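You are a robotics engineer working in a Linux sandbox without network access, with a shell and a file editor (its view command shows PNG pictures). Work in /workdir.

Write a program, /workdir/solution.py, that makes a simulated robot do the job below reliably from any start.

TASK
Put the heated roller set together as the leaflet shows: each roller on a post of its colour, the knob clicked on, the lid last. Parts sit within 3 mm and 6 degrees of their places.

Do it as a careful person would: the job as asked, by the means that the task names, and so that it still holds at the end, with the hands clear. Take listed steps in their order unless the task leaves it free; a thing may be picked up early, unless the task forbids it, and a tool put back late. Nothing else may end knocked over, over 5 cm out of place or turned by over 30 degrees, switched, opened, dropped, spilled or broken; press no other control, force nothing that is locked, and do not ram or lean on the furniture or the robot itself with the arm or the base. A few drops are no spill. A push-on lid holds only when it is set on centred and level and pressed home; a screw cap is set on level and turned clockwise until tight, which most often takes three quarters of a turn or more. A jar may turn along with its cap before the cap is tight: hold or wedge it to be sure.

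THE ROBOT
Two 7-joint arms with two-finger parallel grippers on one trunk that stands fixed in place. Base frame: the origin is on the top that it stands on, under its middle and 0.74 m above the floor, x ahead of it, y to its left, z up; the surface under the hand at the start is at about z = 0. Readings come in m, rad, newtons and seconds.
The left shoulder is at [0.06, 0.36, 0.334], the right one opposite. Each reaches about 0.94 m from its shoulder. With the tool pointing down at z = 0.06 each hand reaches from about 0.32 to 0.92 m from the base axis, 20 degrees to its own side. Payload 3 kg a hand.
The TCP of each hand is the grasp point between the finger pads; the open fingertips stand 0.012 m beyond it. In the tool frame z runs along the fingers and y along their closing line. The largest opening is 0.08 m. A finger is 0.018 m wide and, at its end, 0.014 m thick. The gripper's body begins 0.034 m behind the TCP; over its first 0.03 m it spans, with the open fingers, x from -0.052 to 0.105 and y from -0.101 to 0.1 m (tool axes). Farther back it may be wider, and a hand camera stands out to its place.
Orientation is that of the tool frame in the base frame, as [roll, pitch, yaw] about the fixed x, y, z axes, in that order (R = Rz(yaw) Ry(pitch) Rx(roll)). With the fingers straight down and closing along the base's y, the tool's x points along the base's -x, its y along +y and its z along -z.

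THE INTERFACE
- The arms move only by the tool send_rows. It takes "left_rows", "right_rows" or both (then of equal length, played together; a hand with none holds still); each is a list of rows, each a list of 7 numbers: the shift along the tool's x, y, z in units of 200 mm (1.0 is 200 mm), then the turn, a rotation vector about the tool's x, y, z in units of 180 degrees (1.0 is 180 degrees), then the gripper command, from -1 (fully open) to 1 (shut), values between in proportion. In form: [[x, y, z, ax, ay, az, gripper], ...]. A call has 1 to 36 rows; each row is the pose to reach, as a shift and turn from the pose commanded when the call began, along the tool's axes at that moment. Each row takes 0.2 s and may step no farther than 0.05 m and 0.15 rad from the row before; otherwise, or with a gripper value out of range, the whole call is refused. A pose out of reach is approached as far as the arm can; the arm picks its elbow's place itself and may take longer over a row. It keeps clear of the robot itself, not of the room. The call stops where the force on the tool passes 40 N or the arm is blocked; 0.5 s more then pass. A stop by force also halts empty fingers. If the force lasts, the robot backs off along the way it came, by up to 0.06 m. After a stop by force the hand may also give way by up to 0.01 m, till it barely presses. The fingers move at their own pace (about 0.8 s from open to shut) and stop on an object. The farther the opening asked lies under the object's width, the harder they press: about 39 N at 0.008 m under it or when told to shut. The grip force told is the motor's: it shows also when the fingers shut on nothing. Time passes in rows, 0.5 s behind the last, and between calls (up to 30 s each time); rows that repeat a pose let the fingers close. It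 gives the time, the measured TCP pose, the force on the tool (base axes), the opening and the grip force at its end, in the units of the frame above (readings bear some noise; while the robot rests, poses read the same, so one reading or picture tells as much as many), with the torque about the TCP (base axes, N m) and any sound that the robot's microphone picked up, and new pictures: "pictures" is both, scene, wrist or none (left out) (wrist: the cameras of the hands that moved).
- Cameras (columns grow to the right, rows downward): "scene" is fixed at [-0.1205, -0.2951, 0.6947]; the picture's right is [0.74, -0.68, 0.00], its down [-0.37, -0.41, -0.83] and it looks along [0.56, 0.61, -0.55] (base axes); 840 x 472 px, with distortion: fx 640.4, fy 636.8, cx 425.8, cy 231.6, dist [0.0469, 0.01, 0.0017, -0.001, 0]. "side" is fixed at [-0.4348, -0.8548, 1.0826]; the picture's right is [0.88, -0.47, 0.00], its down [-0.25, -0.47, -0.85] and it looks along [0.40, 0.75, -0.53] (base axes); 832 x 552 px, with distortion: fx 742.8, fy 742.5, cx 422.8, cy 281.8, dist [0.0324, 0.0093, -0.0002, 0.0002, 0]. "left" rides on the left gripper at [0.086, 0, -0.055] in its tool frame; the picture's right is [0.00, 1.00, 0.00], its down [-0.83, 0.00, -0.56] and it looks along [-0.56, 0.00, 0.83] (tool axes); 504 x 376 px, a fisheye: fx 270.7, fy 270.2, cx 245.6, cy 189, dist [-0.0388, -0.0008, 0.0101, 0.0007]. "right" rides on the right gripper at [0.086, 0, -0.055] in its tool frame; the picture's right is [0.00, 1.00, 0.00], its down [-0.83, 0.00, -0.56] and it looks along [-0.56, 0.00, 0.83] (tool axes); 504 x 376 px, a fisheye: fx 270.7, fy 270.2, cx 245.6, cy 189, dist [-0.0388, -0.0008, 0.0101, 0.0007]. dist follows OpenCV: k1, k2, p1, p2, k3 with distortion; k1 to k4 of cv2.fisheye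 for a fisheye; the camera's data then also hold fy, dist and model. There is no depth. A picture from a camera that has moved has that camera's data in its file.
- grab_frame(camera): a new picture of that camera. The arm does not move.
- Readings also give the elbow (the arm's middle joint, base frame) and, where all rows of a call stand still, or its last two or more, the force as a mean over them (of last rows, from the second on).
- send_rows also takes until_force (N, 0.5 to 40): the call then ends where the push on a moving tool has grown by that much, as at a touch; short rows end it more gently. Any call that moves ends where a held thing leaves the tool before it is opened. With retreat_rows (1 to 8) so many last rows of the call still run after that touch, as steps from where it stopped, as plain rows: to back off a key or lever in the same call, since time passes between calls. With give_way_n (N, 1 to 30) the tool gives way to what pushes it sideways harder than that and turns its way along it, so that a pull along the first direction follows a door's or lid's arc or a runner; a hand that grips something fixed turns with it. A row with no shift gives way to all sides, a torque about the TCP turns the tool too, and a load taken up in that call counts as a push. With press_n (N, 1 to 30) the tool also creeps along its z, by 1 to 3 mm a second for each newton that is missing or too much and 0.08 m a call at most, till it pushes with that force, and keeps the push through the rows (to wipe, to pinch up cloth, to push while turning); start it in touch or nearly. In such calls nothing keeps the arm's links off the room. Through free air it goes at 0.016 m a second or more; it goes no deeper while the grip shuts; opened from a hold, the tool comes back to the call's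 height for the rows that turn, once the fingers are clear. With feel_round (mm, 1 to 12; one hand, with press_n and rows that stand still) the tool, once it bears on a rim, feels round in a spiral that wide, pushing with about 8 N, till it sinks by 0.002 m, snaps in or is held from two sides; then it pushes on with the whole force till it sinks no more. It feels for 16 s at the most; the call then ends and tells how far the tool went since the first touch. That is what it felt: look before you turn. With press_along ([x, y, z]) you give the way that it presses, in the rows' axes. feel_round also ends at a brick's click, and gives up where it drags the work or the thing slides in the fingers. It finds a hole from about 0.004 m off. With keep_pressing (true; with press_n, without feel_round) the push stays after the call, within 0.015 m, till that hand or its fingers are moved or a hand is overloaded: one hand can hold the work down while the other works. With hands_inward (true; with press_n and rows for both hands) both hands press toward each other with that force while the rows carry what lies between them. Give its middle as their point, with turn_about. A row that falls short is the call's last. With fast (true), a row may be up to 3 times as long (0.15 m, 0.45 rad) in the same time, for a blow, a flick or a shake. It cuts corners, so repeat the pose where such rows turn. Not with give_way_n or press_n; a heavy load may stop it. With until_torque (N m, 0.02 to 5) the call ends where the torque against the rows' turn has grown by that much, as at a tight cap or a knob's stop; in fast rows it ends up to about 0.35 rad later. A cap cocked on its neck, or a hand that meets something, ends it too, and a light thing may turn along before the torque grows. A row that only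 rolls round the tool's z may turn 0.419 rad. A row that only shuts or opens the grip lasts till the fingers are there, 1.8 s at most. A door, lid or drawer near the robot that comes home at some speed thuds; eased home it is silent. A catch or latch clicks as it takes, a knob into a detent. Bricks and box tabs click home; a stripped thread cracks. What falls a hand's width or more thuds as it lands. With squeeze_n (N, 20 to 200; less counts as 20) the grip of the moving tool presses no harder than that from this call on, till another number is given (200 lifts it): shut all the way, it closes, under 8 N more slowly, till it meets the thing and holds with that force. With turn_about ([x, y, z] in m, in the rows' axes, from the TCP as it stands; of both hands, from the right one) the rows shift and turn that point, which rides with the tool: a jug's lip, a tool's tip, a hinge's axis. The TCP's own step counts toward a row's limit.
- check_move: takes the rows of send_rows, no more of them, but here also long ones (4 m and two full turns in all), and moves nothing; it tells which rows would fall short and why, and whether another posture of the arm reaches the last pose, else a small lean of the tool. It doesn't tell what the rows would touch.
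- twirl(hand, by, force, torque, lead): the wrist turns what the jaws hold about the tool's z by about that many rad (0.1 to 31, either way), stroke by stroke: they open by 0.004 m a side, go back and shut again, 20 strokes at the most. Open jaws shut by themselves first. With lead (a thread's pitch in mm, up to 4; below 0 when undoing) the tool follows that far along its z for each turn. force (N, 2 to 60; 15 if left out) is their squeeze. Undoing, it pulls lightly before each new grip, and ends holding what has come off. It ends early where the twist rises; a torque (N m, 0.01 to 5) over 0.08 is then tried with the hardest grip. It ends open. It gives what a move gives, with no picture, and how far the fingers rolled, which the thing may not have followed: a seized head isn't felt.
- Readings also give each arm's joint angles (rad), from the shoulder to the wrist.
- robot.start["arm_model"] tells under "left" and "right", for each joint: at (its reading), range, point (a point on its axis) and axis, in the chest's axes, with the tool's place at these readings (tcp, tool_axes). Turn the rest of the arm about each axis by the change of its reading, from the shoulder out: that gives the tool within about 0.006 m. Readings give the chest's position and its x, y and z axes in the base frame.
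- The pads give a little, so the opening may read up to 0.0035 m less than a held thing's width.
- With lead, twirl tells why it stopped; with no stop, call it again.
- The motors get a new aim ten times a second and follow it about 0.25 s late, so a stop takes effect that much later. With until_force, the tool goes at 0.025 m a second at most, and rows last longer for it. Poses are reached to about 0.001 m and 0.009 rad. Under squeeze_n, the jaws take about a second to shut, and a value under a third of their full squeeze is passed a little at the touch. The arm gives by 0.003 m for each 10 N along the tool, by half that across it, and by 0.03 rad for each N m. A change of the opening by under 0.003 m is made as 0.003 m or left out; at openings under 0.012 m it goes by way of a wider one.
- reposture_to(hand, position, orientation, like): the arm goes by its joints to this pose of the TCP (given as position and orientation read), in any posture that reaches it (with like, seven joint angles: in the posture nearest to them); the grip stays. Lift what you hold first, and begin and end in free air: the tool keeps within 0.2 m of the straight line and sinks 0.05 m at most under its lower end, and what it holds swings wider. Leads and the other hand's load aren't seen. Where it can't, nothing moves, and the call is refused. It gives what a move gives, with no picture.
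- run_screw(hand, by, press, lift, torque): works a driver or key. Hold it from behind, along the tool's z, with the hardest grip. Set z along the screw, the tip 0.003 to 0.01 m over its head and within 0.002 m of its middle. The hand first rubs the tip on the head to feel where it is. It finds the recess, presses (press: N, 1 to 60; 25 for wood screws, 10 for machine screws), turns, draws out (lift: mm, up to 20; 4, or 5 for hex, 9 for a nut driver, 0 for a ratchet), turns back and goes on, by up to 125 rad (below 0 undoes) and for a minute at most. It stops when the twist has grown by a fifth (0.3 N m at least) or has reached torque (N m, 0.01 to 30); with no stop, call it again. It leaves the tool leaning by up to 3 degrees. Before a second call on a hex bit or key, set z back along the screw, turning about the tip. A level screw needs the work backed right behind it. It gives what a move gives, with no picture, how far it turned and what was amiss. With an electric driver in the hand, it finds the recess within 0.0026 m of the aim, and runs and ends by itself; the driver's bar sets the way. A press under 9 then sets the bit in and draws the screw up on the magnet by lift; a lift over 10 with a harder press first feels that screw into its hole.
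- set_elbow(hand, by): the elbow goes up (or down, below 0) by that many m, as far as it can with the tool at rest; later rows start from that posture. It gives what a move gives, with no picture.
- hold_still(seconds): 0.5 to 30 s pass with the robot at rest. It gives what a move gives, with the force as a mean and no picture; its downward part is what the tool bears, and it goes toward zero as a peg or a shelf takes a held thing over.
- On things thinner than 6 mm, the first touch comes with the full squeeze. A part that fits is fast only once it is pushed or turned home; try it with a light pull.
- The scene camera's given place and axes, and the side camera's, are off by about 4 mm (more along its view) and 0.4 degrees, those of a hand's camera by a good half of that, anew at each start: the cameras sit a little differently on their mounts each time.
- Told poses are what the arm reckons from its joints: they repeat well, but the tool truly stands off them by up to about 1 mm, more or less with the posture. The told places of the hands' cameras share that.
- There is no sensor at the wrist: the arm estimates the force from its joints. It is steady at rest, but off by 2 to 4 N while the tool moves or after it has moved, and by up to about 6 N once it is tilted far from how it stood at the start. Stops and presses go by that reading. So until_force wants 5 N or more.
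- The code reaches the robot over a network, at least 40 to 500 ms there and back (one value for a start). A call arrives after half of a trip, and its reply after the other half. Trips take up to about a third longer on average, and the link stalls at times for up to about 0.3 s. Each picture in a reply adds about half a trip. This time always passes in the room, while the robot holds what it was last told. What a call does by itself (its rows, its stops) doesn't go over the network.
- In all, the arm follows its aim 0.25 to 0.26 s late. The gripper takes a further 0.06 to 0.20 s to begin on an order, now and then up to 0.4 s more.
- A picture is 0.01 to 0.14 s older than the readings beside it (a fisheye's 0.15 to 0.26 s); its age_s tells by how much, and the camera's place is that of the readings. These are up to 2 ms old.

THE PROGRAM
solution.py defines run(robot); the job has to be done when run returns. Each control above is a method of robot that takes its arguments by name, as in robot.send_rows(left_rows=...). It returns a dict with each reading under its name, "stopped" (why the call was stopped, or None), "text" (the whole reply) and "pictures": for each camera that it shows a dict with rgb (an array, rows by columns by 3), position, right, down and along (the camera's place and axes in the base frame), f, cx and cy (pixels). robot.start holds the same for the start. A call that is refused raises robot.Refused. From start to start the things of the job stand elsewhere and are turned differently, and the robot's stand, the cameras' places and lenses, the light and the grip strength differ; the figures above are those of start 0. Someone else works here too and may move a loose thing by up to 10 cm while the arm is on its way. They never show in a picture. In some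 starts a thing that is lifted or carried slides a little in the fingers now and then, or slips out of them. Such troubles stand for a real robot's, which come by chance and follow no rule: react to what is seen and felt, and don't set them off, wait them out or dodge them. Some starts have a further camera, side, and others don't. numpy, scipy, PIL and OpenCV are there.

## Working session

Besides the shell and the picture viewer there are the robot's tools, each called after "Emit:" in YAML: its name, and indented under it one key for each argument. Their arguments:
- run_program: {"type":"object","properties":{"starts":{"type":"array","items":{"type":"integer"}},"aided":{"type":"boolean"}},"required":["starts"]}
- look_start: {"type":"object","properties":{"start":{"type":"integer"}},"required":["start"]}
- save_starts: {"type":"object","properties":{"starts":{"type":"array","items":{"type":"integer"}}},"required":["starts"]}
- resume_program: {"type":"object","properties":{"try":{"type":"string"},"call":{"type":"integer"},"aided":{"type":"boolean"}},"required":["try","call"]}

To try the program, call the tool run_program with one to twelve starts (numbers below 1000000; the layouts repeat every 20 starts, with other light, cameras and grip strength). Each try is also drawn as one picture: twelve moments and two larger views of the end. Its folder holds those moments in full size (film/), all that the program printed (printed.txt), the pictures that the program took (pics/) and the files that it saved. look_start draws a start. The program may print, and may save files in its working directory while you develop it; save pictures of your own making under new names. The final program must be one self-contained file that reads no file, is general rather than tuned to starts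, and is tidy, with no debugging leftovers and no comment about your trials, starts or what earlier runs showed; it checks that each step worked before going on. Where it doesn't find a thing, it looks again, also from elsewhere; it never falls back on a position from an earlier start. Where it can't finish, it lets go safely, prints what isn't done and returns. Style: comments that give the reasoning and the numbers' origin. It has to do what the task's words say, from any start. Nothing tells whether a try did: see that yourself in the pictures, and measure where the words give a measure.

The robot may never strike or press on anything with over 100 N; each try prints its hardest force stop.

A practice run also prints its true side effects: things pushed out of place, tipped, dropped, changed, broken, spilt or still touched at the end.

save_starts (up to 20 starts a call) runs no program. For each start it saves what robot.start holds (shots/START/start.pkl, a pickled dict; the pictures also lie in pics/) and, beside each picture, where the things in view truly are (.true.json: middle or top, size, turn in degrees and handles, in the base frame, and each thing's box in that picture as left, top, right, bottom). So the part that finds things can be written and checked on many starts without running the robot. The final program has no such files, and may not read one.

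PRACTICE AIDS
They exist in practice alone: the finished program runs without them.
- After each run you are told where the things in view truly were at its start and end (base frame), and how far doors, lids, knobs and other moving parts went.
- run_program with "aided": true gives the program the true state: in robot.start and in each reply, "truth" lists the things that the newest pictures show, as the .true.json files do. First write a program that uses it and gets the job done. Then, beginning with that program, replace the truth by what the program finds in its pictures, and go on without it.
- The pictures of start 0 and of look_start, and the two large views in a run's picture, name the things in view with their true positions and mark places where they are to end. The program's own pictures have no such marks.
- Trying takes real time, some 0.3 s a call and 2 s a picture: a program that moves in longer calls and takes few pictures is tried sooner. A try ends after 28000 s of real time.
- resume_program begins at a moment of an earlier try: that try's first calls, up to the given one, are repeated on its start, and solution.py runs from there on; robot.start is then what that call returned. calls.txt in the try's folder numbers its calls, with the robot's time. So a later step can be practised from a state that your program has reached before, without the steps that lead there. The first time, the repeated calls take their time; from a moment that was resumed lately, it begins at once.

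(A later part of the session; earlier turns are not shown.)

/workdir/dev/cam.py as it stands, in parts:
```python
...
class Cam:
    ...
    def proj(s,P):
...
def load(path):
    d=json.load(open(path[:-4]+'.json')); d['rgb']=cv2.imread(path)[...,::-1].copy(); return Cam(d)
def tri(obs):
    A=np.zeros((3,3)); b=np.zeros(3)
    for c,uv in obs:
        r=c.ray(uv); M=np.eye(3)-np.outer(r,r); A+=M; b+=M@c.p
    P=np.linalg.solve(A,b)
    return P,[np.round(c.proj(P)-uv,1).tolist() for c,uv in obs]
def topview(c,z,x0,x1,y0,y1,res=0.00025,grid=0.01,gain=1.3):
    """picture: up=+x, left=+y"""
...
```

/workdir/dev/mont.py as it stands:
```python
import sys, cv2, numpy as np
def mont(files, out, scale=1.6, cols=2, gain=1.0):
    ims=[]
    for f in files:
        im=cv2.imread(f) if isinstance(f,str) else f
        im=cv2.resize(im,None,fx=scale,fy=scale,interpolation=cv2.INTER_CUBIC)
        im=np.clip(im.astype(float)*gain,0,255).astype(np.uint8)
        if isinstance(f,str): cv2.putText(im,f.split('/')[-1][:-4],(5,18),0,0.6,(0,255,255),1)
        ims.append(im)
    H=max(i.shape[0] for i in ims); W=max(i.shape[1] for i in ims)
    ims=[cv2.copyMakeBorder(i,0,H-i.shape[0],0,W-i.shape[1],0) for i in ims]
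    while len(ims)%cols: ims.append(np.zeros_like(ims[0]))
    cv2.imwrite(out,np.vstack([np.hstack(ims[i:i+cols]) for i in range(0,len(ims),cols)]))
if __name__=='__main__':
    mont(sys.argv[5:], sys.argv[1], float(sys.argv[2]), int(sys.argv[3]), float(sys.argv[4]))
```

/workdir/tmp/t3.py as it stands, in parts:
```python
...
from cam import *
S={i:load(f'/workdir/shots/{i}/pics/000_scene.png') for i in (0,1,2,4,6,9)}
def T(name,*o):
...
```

View /workdir/tmp/a.png

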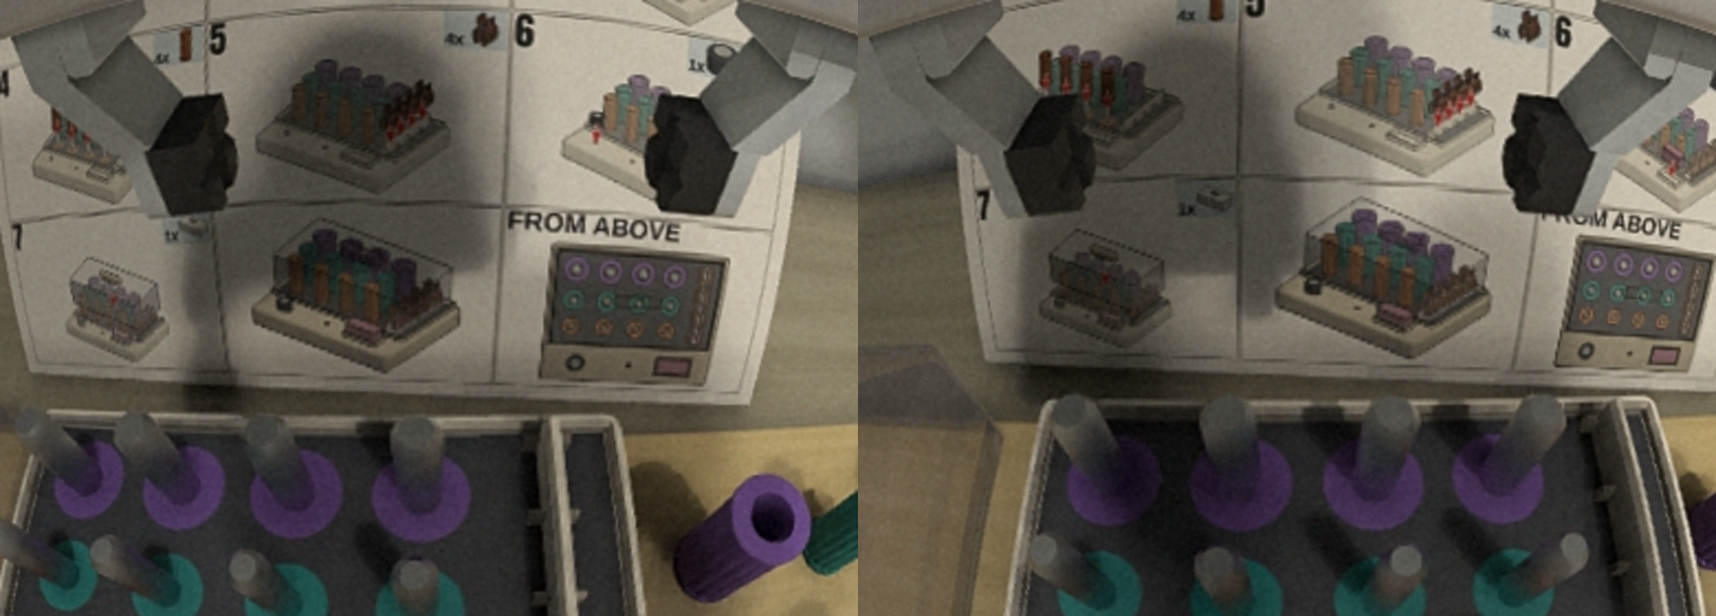

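View /workdir/tmp/b.png

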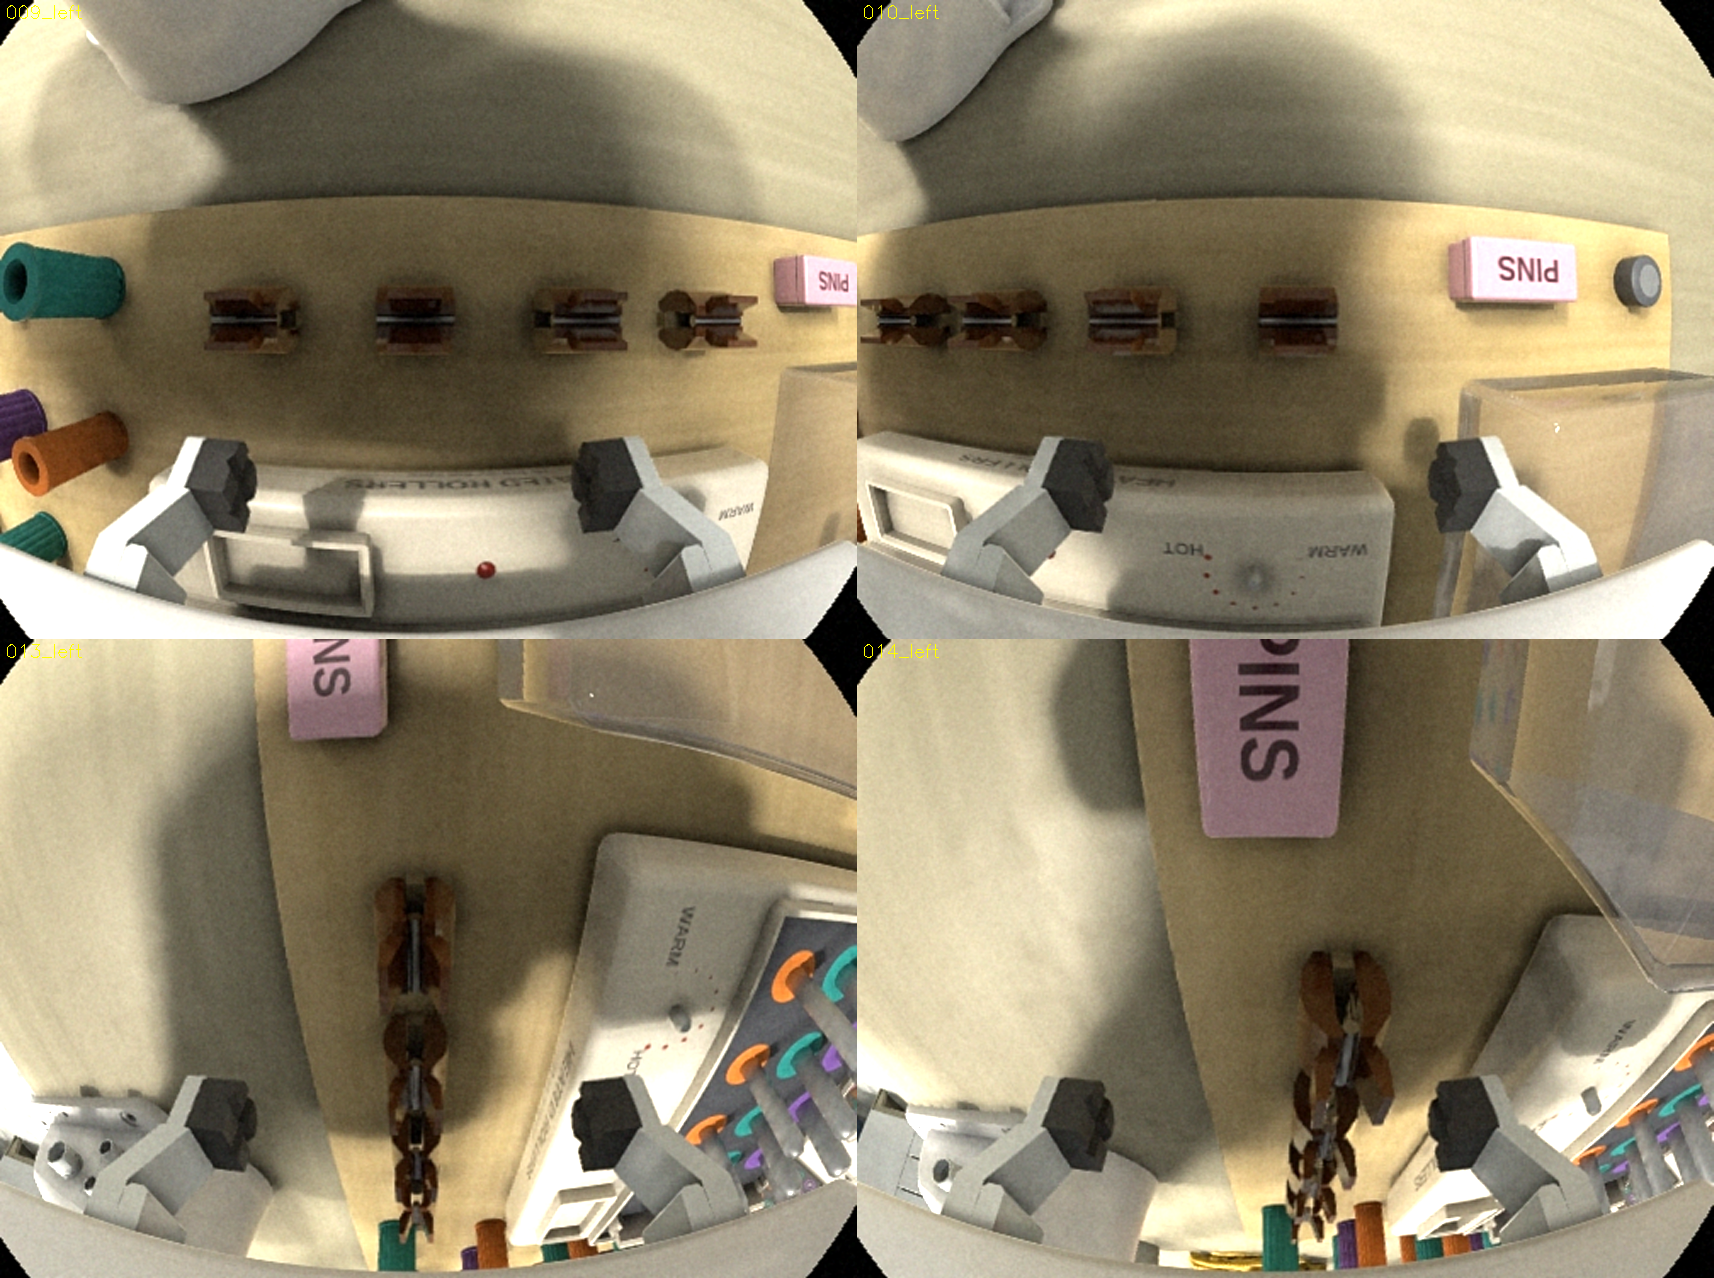

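View /workdir/tmp/c.png

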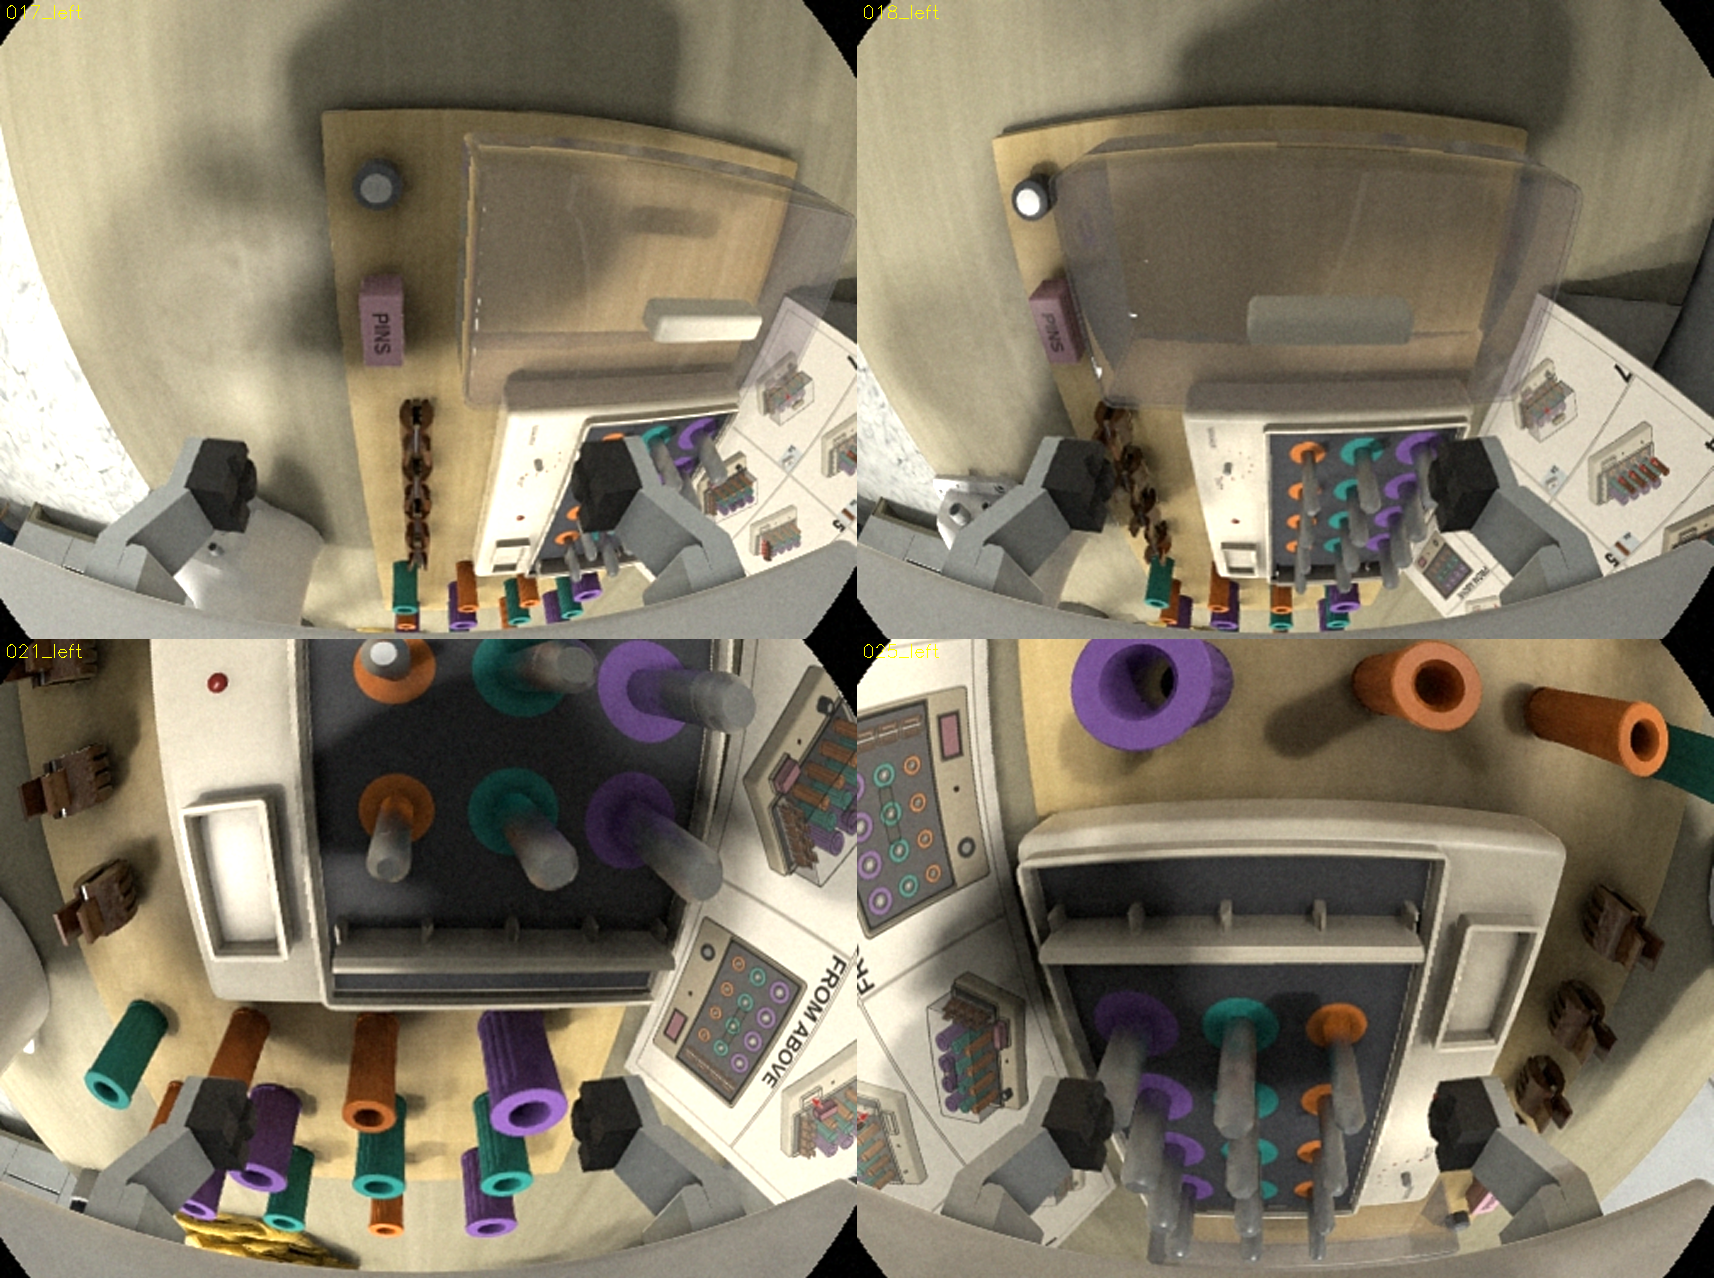

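```bash
cd /workdir; cat > tmp/t4.py <<'EOF'
import sys; sys.path.insert(0,'/workdir/dev')
from cam import *
D='/workdir/runs/004_start6/pics/%03d_left.png'
C={n:load(D%n) for n in (1,2,3,5,6,7,9,10,11,13,14,15,17,18,19,21,22,24,25,27,28)}
D='/workdir/runs/003_start6/pics/%03d_left.png'
C.update({100+n:load(D%n) for n in (32,33,34,36,37,38,40,41)})
off={9:(0,0),10:(857,0),13:(0,639),14:(857,639),17:(0,0),18:(857,0),21:(0,639),25:(857,639),132:(0,0),136:(857,0),137:(0,639),138:(857,639),133:(0,0),134:(857,0),140:(0,639),141:(857,639)}
def T(name,*o):
    obs=[(C[n],(np.array([u,v])-off[n]+0.5)/1.7-0.5) for n,u,v in o]
    P,r=tri(obs); print(name,np.round(P*1000,1),r)
T('knob top',(10,1641,281),(17,376,189),(18,1029,201),(140,801,771),(141,1389,713))
T('pins near-left top',(10,1466,237),(140,637,701),(141,1093,690),(13,290,741),(14,1202,836),(17,361,365))
T('pins near-right top',(10,1466,300),(140,633,758),(141,1097,750),(13,384,735),(14,1339,835),(17,403,366))
T('pins far-left top',(10,1576,243),(140,736,724),(141,1231,679),(17,360,290))
T('pins far-right top',(10,1577,302),(140,731,776),(141,1231,738),(17,403,291))
T('leaflet bl',(17,787,297),(18,1537,295),(140,556,1152),(141,1237,1158),(134,1461,368),(133,729,366))
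T('leaflet br',(21,602,1090),(132,152,353),(133,217,350),(134,947,348))
T('leaflet 6/5/8/9 cross',(132,294,487),(133,402,496),(134,1063,497))
T('leaflet 5/4/7/8 cross',(132,480,493),(134,1268,503),(133,597,495))
T('rail front top',(21,333,964),(25,1424,956),(133,364,124),(137,345,993))
T('rail back top',(21,673,962),(25,1041,955),(133,376,361))
T('handle a',(17,662,327),(141,1288,1082),(140,750,1072))
T('handle b',(17,761,327),(141,1287,1192),(18,1408,330))
T('board fl',(17,321,112),(18,993,136),(141,1469,659),(10,1668,235))
T('board fr',(17,796,162),(18,1528,130))
a=[topview(C[n],z,0.345,0.50,0.36,0.42,0.0002) for n,z in ((22,0.050),(22,0.072),(133,0.072),(25,0.072),(21,0.072))]
cv2.imwrite('/workdir/tmp/a.png',np.hstack(a))
def crop(n,P,h=45,s=6,g=2.2):
    uv=C[n].proj(np.array(P)); im=cv2.getRectSubPix(C[n].rgb[...,::-1].copy(),(2*h,2*h),tuple(map(float,uv)))
    im=cv2.resize(im,None,fx=s,fy=s,interpolation=cv2.INTER_CUBIC); return np.clip(255*(im*g/255.)**0.8,0,255).astype(np.uint8)
r1=[crop(14,(0.24,0.59,0.035),60,4.5),crop(13,(0.24,0.59,0.035),60,4.5),crop(9,(0.24,0.47,0.035),45,6)]
r2=[crop(9,(0.24,0.59,0.035)),crop(21,(0.24,0.47,0.035)),crop(11,(0.24,0.59,0.035))]
cv2.imwrite('/workdir/tmp/b.png',np.vstack([np.hstack(r1),np.hstack(r2)]))
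EOF
python3 tmp/t4.py
```

```text
knob top [217.9 763.3  23.6] [[2.4, -0.9], [1.3, -0.2], [2.1, 0.0], [-0.4, -0.7], [-1.1, -2.6]]
pins near-left top [205.7 652.7  34. ] [[1.7, -2.5], [-0.6, -2.9], [0.7, -1.4], [2.1, 0.7], [2.3, -0.2], [2.7, 0.4]]
pins near-right top [230.5 652.6  34.2] [[2.6, -0.8], [-1.5, -1.8], [0.7, -1.0], [1.9, 1.4], [0.1, 1.0], [1.2, 0.1]]
pins far-left top [206.5 705.7  33.1] [[-0.9, 1.0], [0.3, 0.4], [2.1, -2.2], [0.5, 1.1]]
pins far-right top [230.5 705.4  34. ] [[0.0, -0.1], [-0.7, -0.1], [2.2, -0.5], [0.3, 1.1]]
leaflet bl [547.4 689.8   4.9] [[-1.3, 0.5], [0.0, -0.7], [1.2, 0.5], [0.7, 0.6], [-1.5, 1.7], [-0.1, -1.1]]
leaflet br [499.9 296.7  39.3] [[7.5, -5.1], [-2.8, -0.9], [4.3, -1.1], [-5.7, -2.1]]
leaflet 6/5/8/9 cross [572.  412.   98.7] [[-2.8, 1.5], [1.9, 3.5], [1.4, -4.9]]
leaflet 5/4/7/8 cross [594.  545.6  85. ] [[-0.2, 1.1], [0.0, 0.2], [0.1, -1.3]]
rail front top [360.8 398.8  69. ] [[1.5, -1.1], [2.5, -4.4], [1.1, -3.2], [2.0, 6.4]]
rail back top [484.2 398.9  70.4] [[0.3, 1.1], [1.9, -1.8], [1.2, 1.1]]
handle a [350.2 725.6  94.2] [[-4.8, -2.4], [0.7, 8.4], [-1.4, -1.1]]
handle b [415.8 727.3 102.6] [[-1.3, 1.1], [1.6, -0.3], [1.6, 0.4]]
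board fl [188.4 804.3   8.8] [[1.6, 0.1], [0.8, 0.4], [1.8, -1.3], [-0.2, -0.9]]
board fr [511.1 804.3   4. ] [[0.0, -0.2], [-0.0, 0.2]]
```

View /workdir/tmp/a.png

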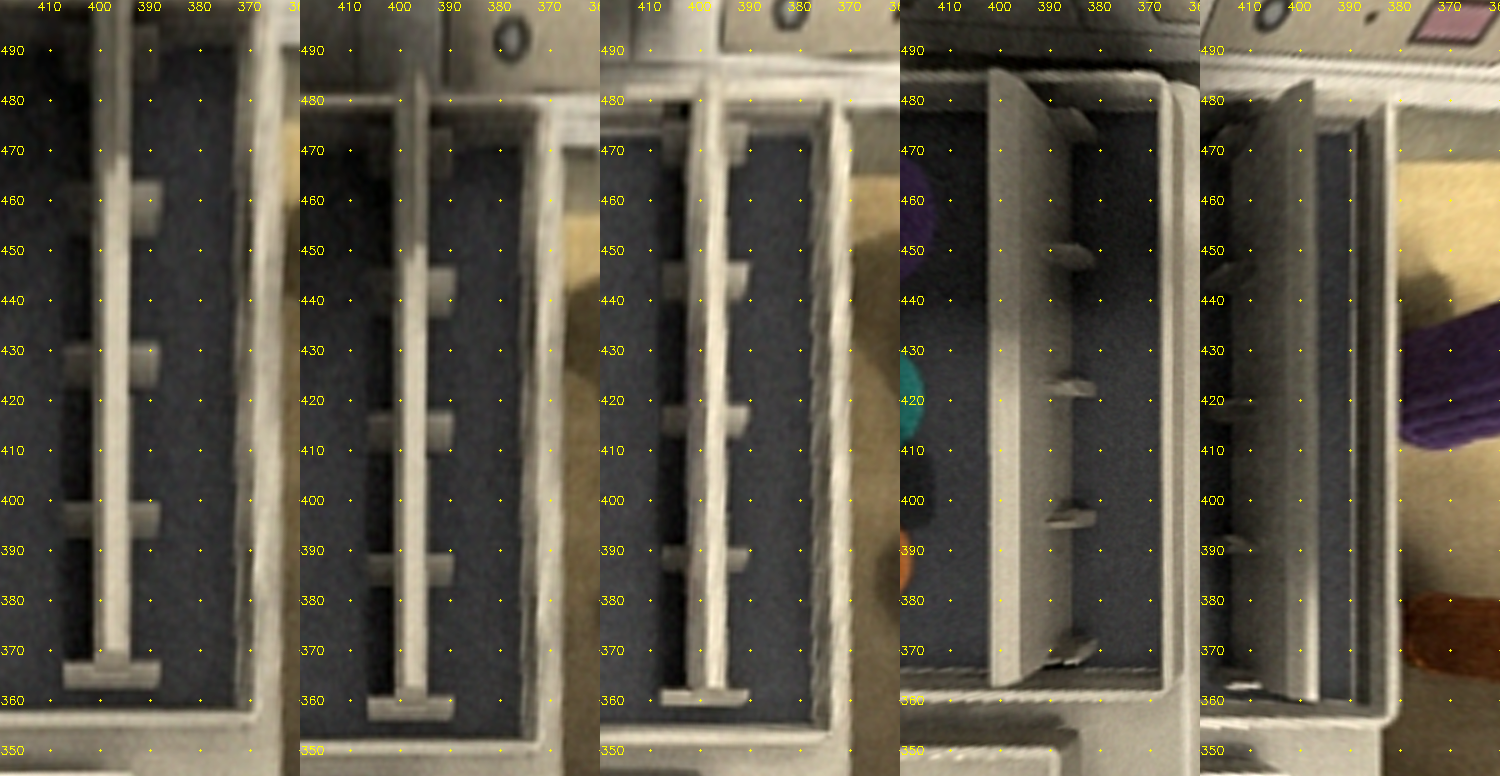

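View /workdir/tmp/b.png

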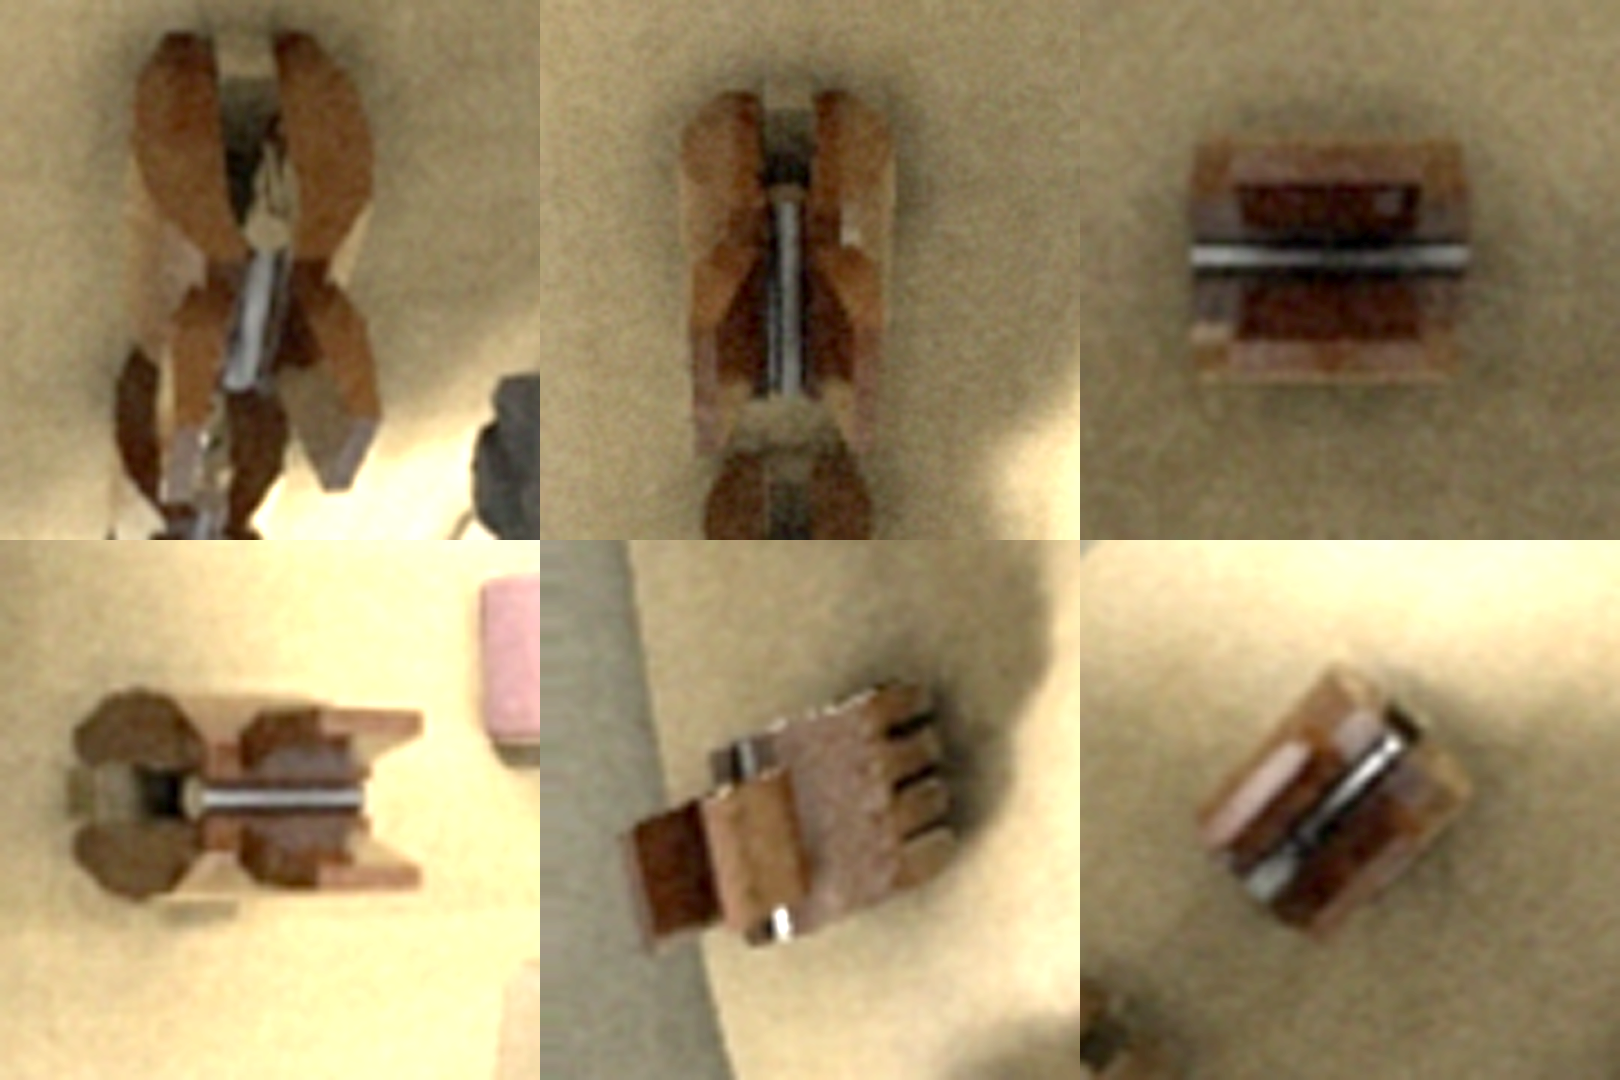

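```bash
cd /workdir; cat > tmp/t5.py <<'EOF'
import sys; sys.path.insert(0,'/workdir/dev')
from cam import *
from mont import mont
ims=[]
for i in range(20):
    c=load(f'/workdir/shots/{i}/pics/000_scene.png')
    im=topview(c,0.004,0.15,0.75,0.05,0.90,0.0025,grid=0.1,gain=1.4); cv2.putText(im,str(i),(300,230),0,0.6,(0,0,255),2); ims.append(im)
mont(ims,'/workdir/tmp/a.png',1.0,5)
mont([f'/workdir/shots/{i}/pics/000_left.png' for i in (3,5,6,7,8,9,10,11,13,17,19,1)],'/workdir/tmp/b.png',0.85,4)
EOF
python3 tmp/t5.py
```

```text
(no output)
```

View /workdir/tmp/a.png

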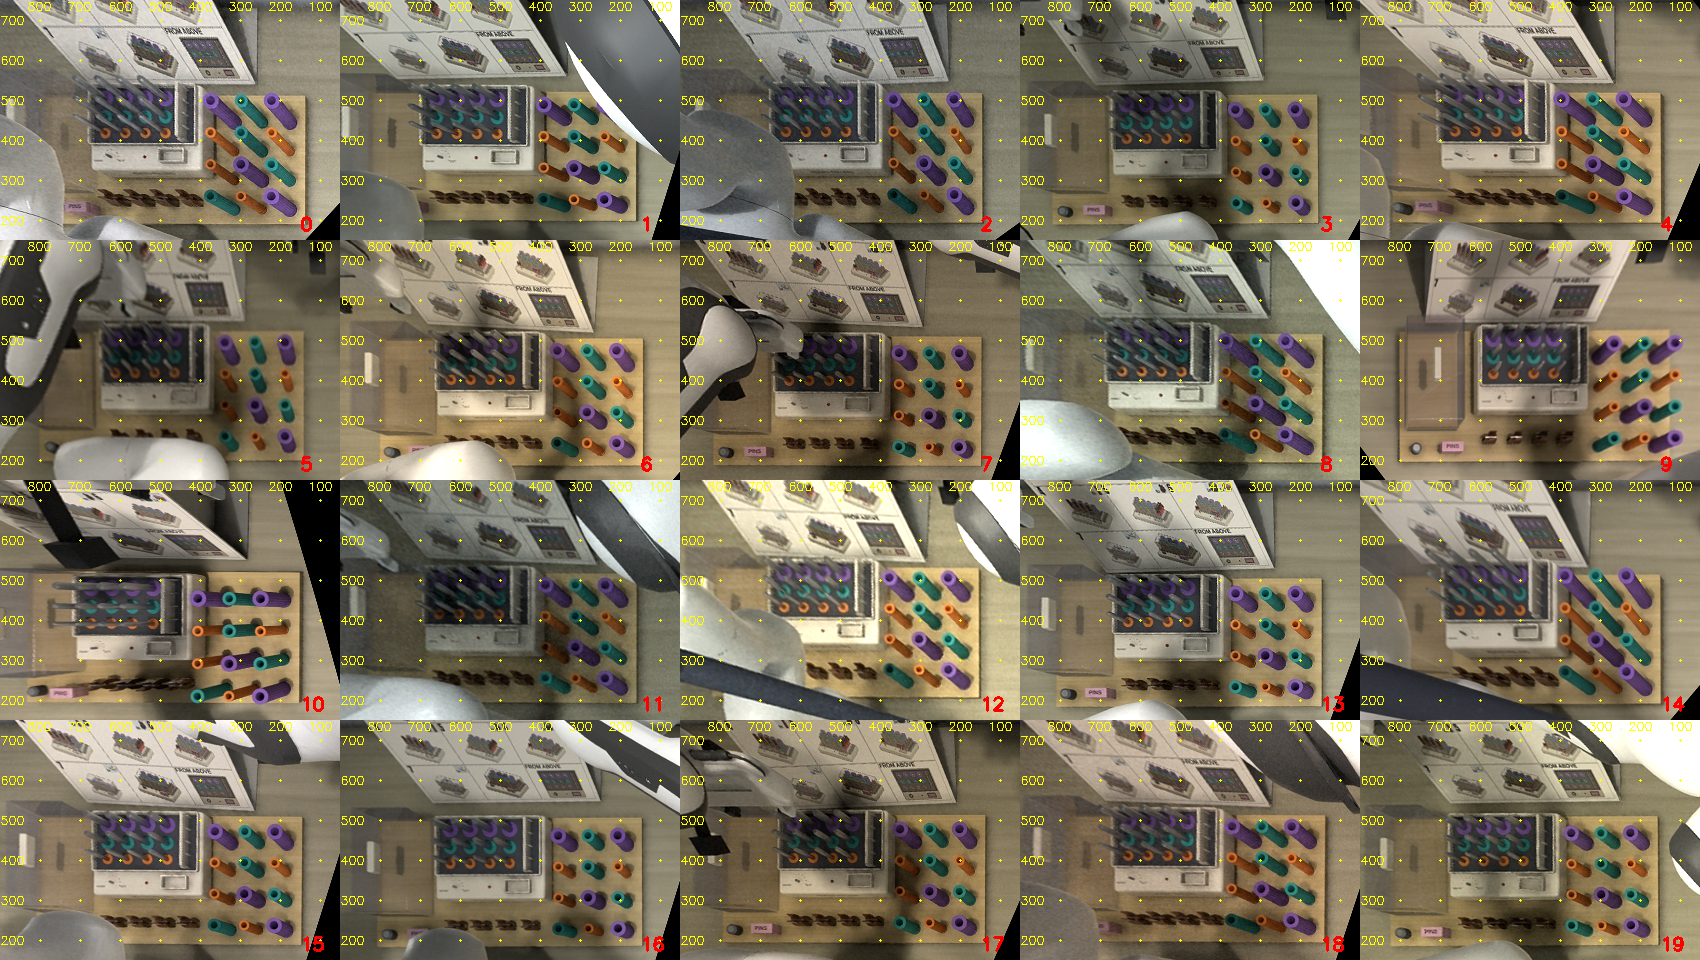

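View /workdir/tmp/b.png

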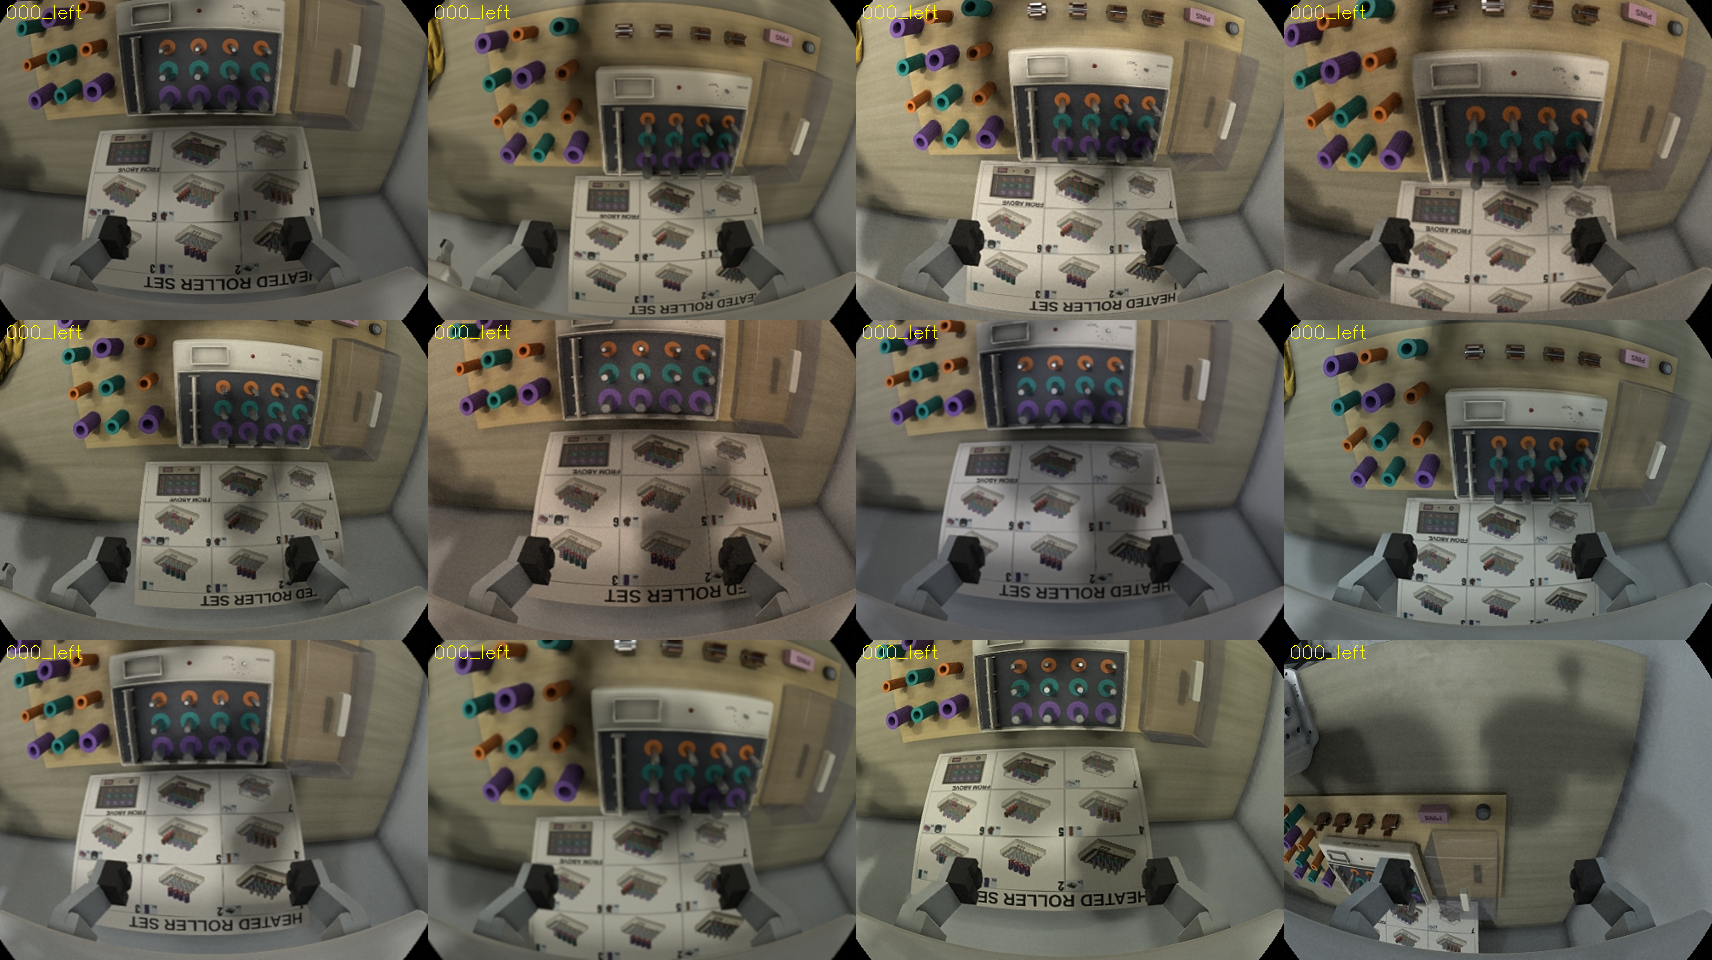

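```bash
cd /workdir; cat > tmp/t6.py <<'EOF'
import sys; sys.path.insert(0,'/workdir/dev')
from cam import *
import matplotlib
EOF
python3 tmp/t6.py 2>&1 | tail -1; cat > tmp/t6.py <<'EOF'
import sys; sys.path.insert(0,'/workdir/dev')
from cam import *
th=np.linspace(0,6.28,24)
def ring(x,y,z,r): return np.c_[x+r*np.cos(th),y+r*np.sin(th),np.full(24,z)]
def patch(x0,x1,y0,y1,z):
    X,Y=np.meshgrid(np.linspace(x0,x1,6),np.linspace(y0,y1,6)); return np.c_[X.ravel(),Y.ravel(),np.full(36,z)]
S=dict(white=patch(.315,.345,.505,.535,.05),deck=patch(.37,.47,.413,.422,.05),board=patch(.39,.42,.2,.22,.012),
 pur=ring(.441,.32,.074,.014),purS=patch(.423,.424,.32,.325,.03),teal=ring(.369,.251,.074,.012),ora=ring(.369,.32,.074,.0095),oraS=patch(.365,.372,.331,.332,.03),clip=patch(.232,.248,.577,.578,.025),pink=patch(.208,.228,.655,.662,.034),table=patch(.3,.4,.05,.1,0.))
print(' '*16+''.join('%-16s'%k for k in S))
for i in (3,5,6,7,8,9,10,11,13,17,19):
    c=load(f'/workdir/shots/{i}/pics/000_left.png'); im=cv2.GaussianBlur(c.rgb.astype(np.float32),(0,0),0.7)
    hand=np.median(im[366:374,150:350].reshape(-1,3),0)
    s='%2d %-12s '%(i,' '.join('%3d'%v for v in hand))
    for k,P in S.items():
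        uv=c.proj(P); ok=(uv[:,0]>2)&(uv[:,0]<500)&(uv[:,1]>2)
        if ok.sum()<3: s+=' '*16; continue
        v=np.median(im[uv[ok,1].round().astype(int),uv[ok,0].round().astype(int)],0)
        s+='%3d %5.2f %5.2f '%(v[1],np.log(v[0]/v[1]),np.log(v[2]/v[1]))
    print(s, 'noise %.1f'%np.std((c.rgb-cv2.GaussianBlur(c.rgb.astype(np.float32),(0,0),2))[366:374,150:350]))
EOF
python3 tmp/t6.py
```

```text
ModuleNotFoundError: No module named 'matplotlib'
                white           deck            board           pur             purS            teal            ora             oraS            clip            pink            table           
 3  90  88  82  134  0.04 -0.11  37 -0.00  0.02 103  0.14 -0.33  67  0.31  0.49  55  0.24  0.13  76 -0.61 -0.14  91  0.41 -0.59  22  0.73 -1.12                                 113  0.05 -0.21  noise 0.9
 5 109 105  93  133  0.06 -0.17  35  0.00 -0.03 105 -0.60 -0.25  72  0.34  0.50  34  0.36  0.44 101 -0.80 -0.12  65  0.55 -0.78  20  0.61 -1.06  42  0.26 -0.48 108  0.24 -0.01 125  0.07 -0.25  noise 12.1
 6 124 119 107  193  0.05 -0.12  46  0.00  0.00 145 -0.13 -0.28  71  0.34  0.50  33  0.38  0.46 139 -0.86 -0.12  76  0.53 -0.75  23  0.59 -1.11  56  0.24 -0.42 131  0.23  0.05 166  0.06 -0.22  noise 9.9
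 7 105  97  85  118  0.08 -0.14  31  0.04 -0.02 108 -0.43 -0.24  76  0.36  0.51  35  0.34  0.41 104 -0.88 -0.10  96  0.54 -0.73  19  0.68 -1.16  48  0.28 -0.46 123  0.27  0.04 126  0.09 -0.22  noise 6.0
 8  98  97  88  185  0.03 -0.13  36 -0.02 -0.02 125  0.08 -0.34  54  0.32  0.52  24  0.33  0.46 113 -0.80 -0.11  75  0.52 -0.69  35  0.49 -0.81                                 135  0.05 -0.22  noise 1.8
 9 108  99  89  132  0.12 -0.14  46  0.10 -0.01 129  0.20 -0.40  78  0.39  0.39  34  0.46  0.46 108 -0.63 -0.17 101  0.44 -0.62  23  0.74 -0.98                                 135  0.13 -0.23  noise 3.0
10  88  88  89  159  0.02 -0.02  37 -0.04  0.12 125  0.12 -0.26  77  0.29  0.52  38  0.34  0.54 111 -0.71 -0.04 105  0.39 -0.52  23  0.69 -0.98                                 129  0.04 -0.12  noise 1.6
11  97 104 104  136 -0.03 -0.08  39 -0.11  0.07 110 -0.41 -0.24  77  0.21  0.36  40  0.24  0.53 102 -0.58 -0.12  92  0.28 -0.52  21  0.59 -1.00  35  0.12 -0.38 113  0.17  0.11 130 -0.02 -0.14  noise 1.0
13 122 122 114  168  0.03 -0.08  42 -0.02  0.05 126  0.11 -0.28  82  0.30  0.54  91  0.18 -0.00 108 -0.72 -0.06 107  0.41 -0.59  34  0.63 -0.93                                 137  0.03 -0.18  noise 3.1
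17 110 109  97  151  0.01 -0.12  29 -0.05  0.02 109 -0.60 -0.29  62  0.31  0.55  24  0.34  0.56 106 -0.89 -0.10  57  0.52 -0.79  11  0.75 -1.25  39  0.23 -0.50 118  0.20  0.03 128  0.03 -0.21  noise 5.9
19 113 114 100   98  0.01 -0.18  48 -0.03 -0.05 142  0.10 -0.40  93  0.27  0.42  44  0.32  0.37 119 -0.76 -0.17 116  0.36 -0.59  24  0.69 -1.36                                 154  0.03 -0.25  noise 3.0
```

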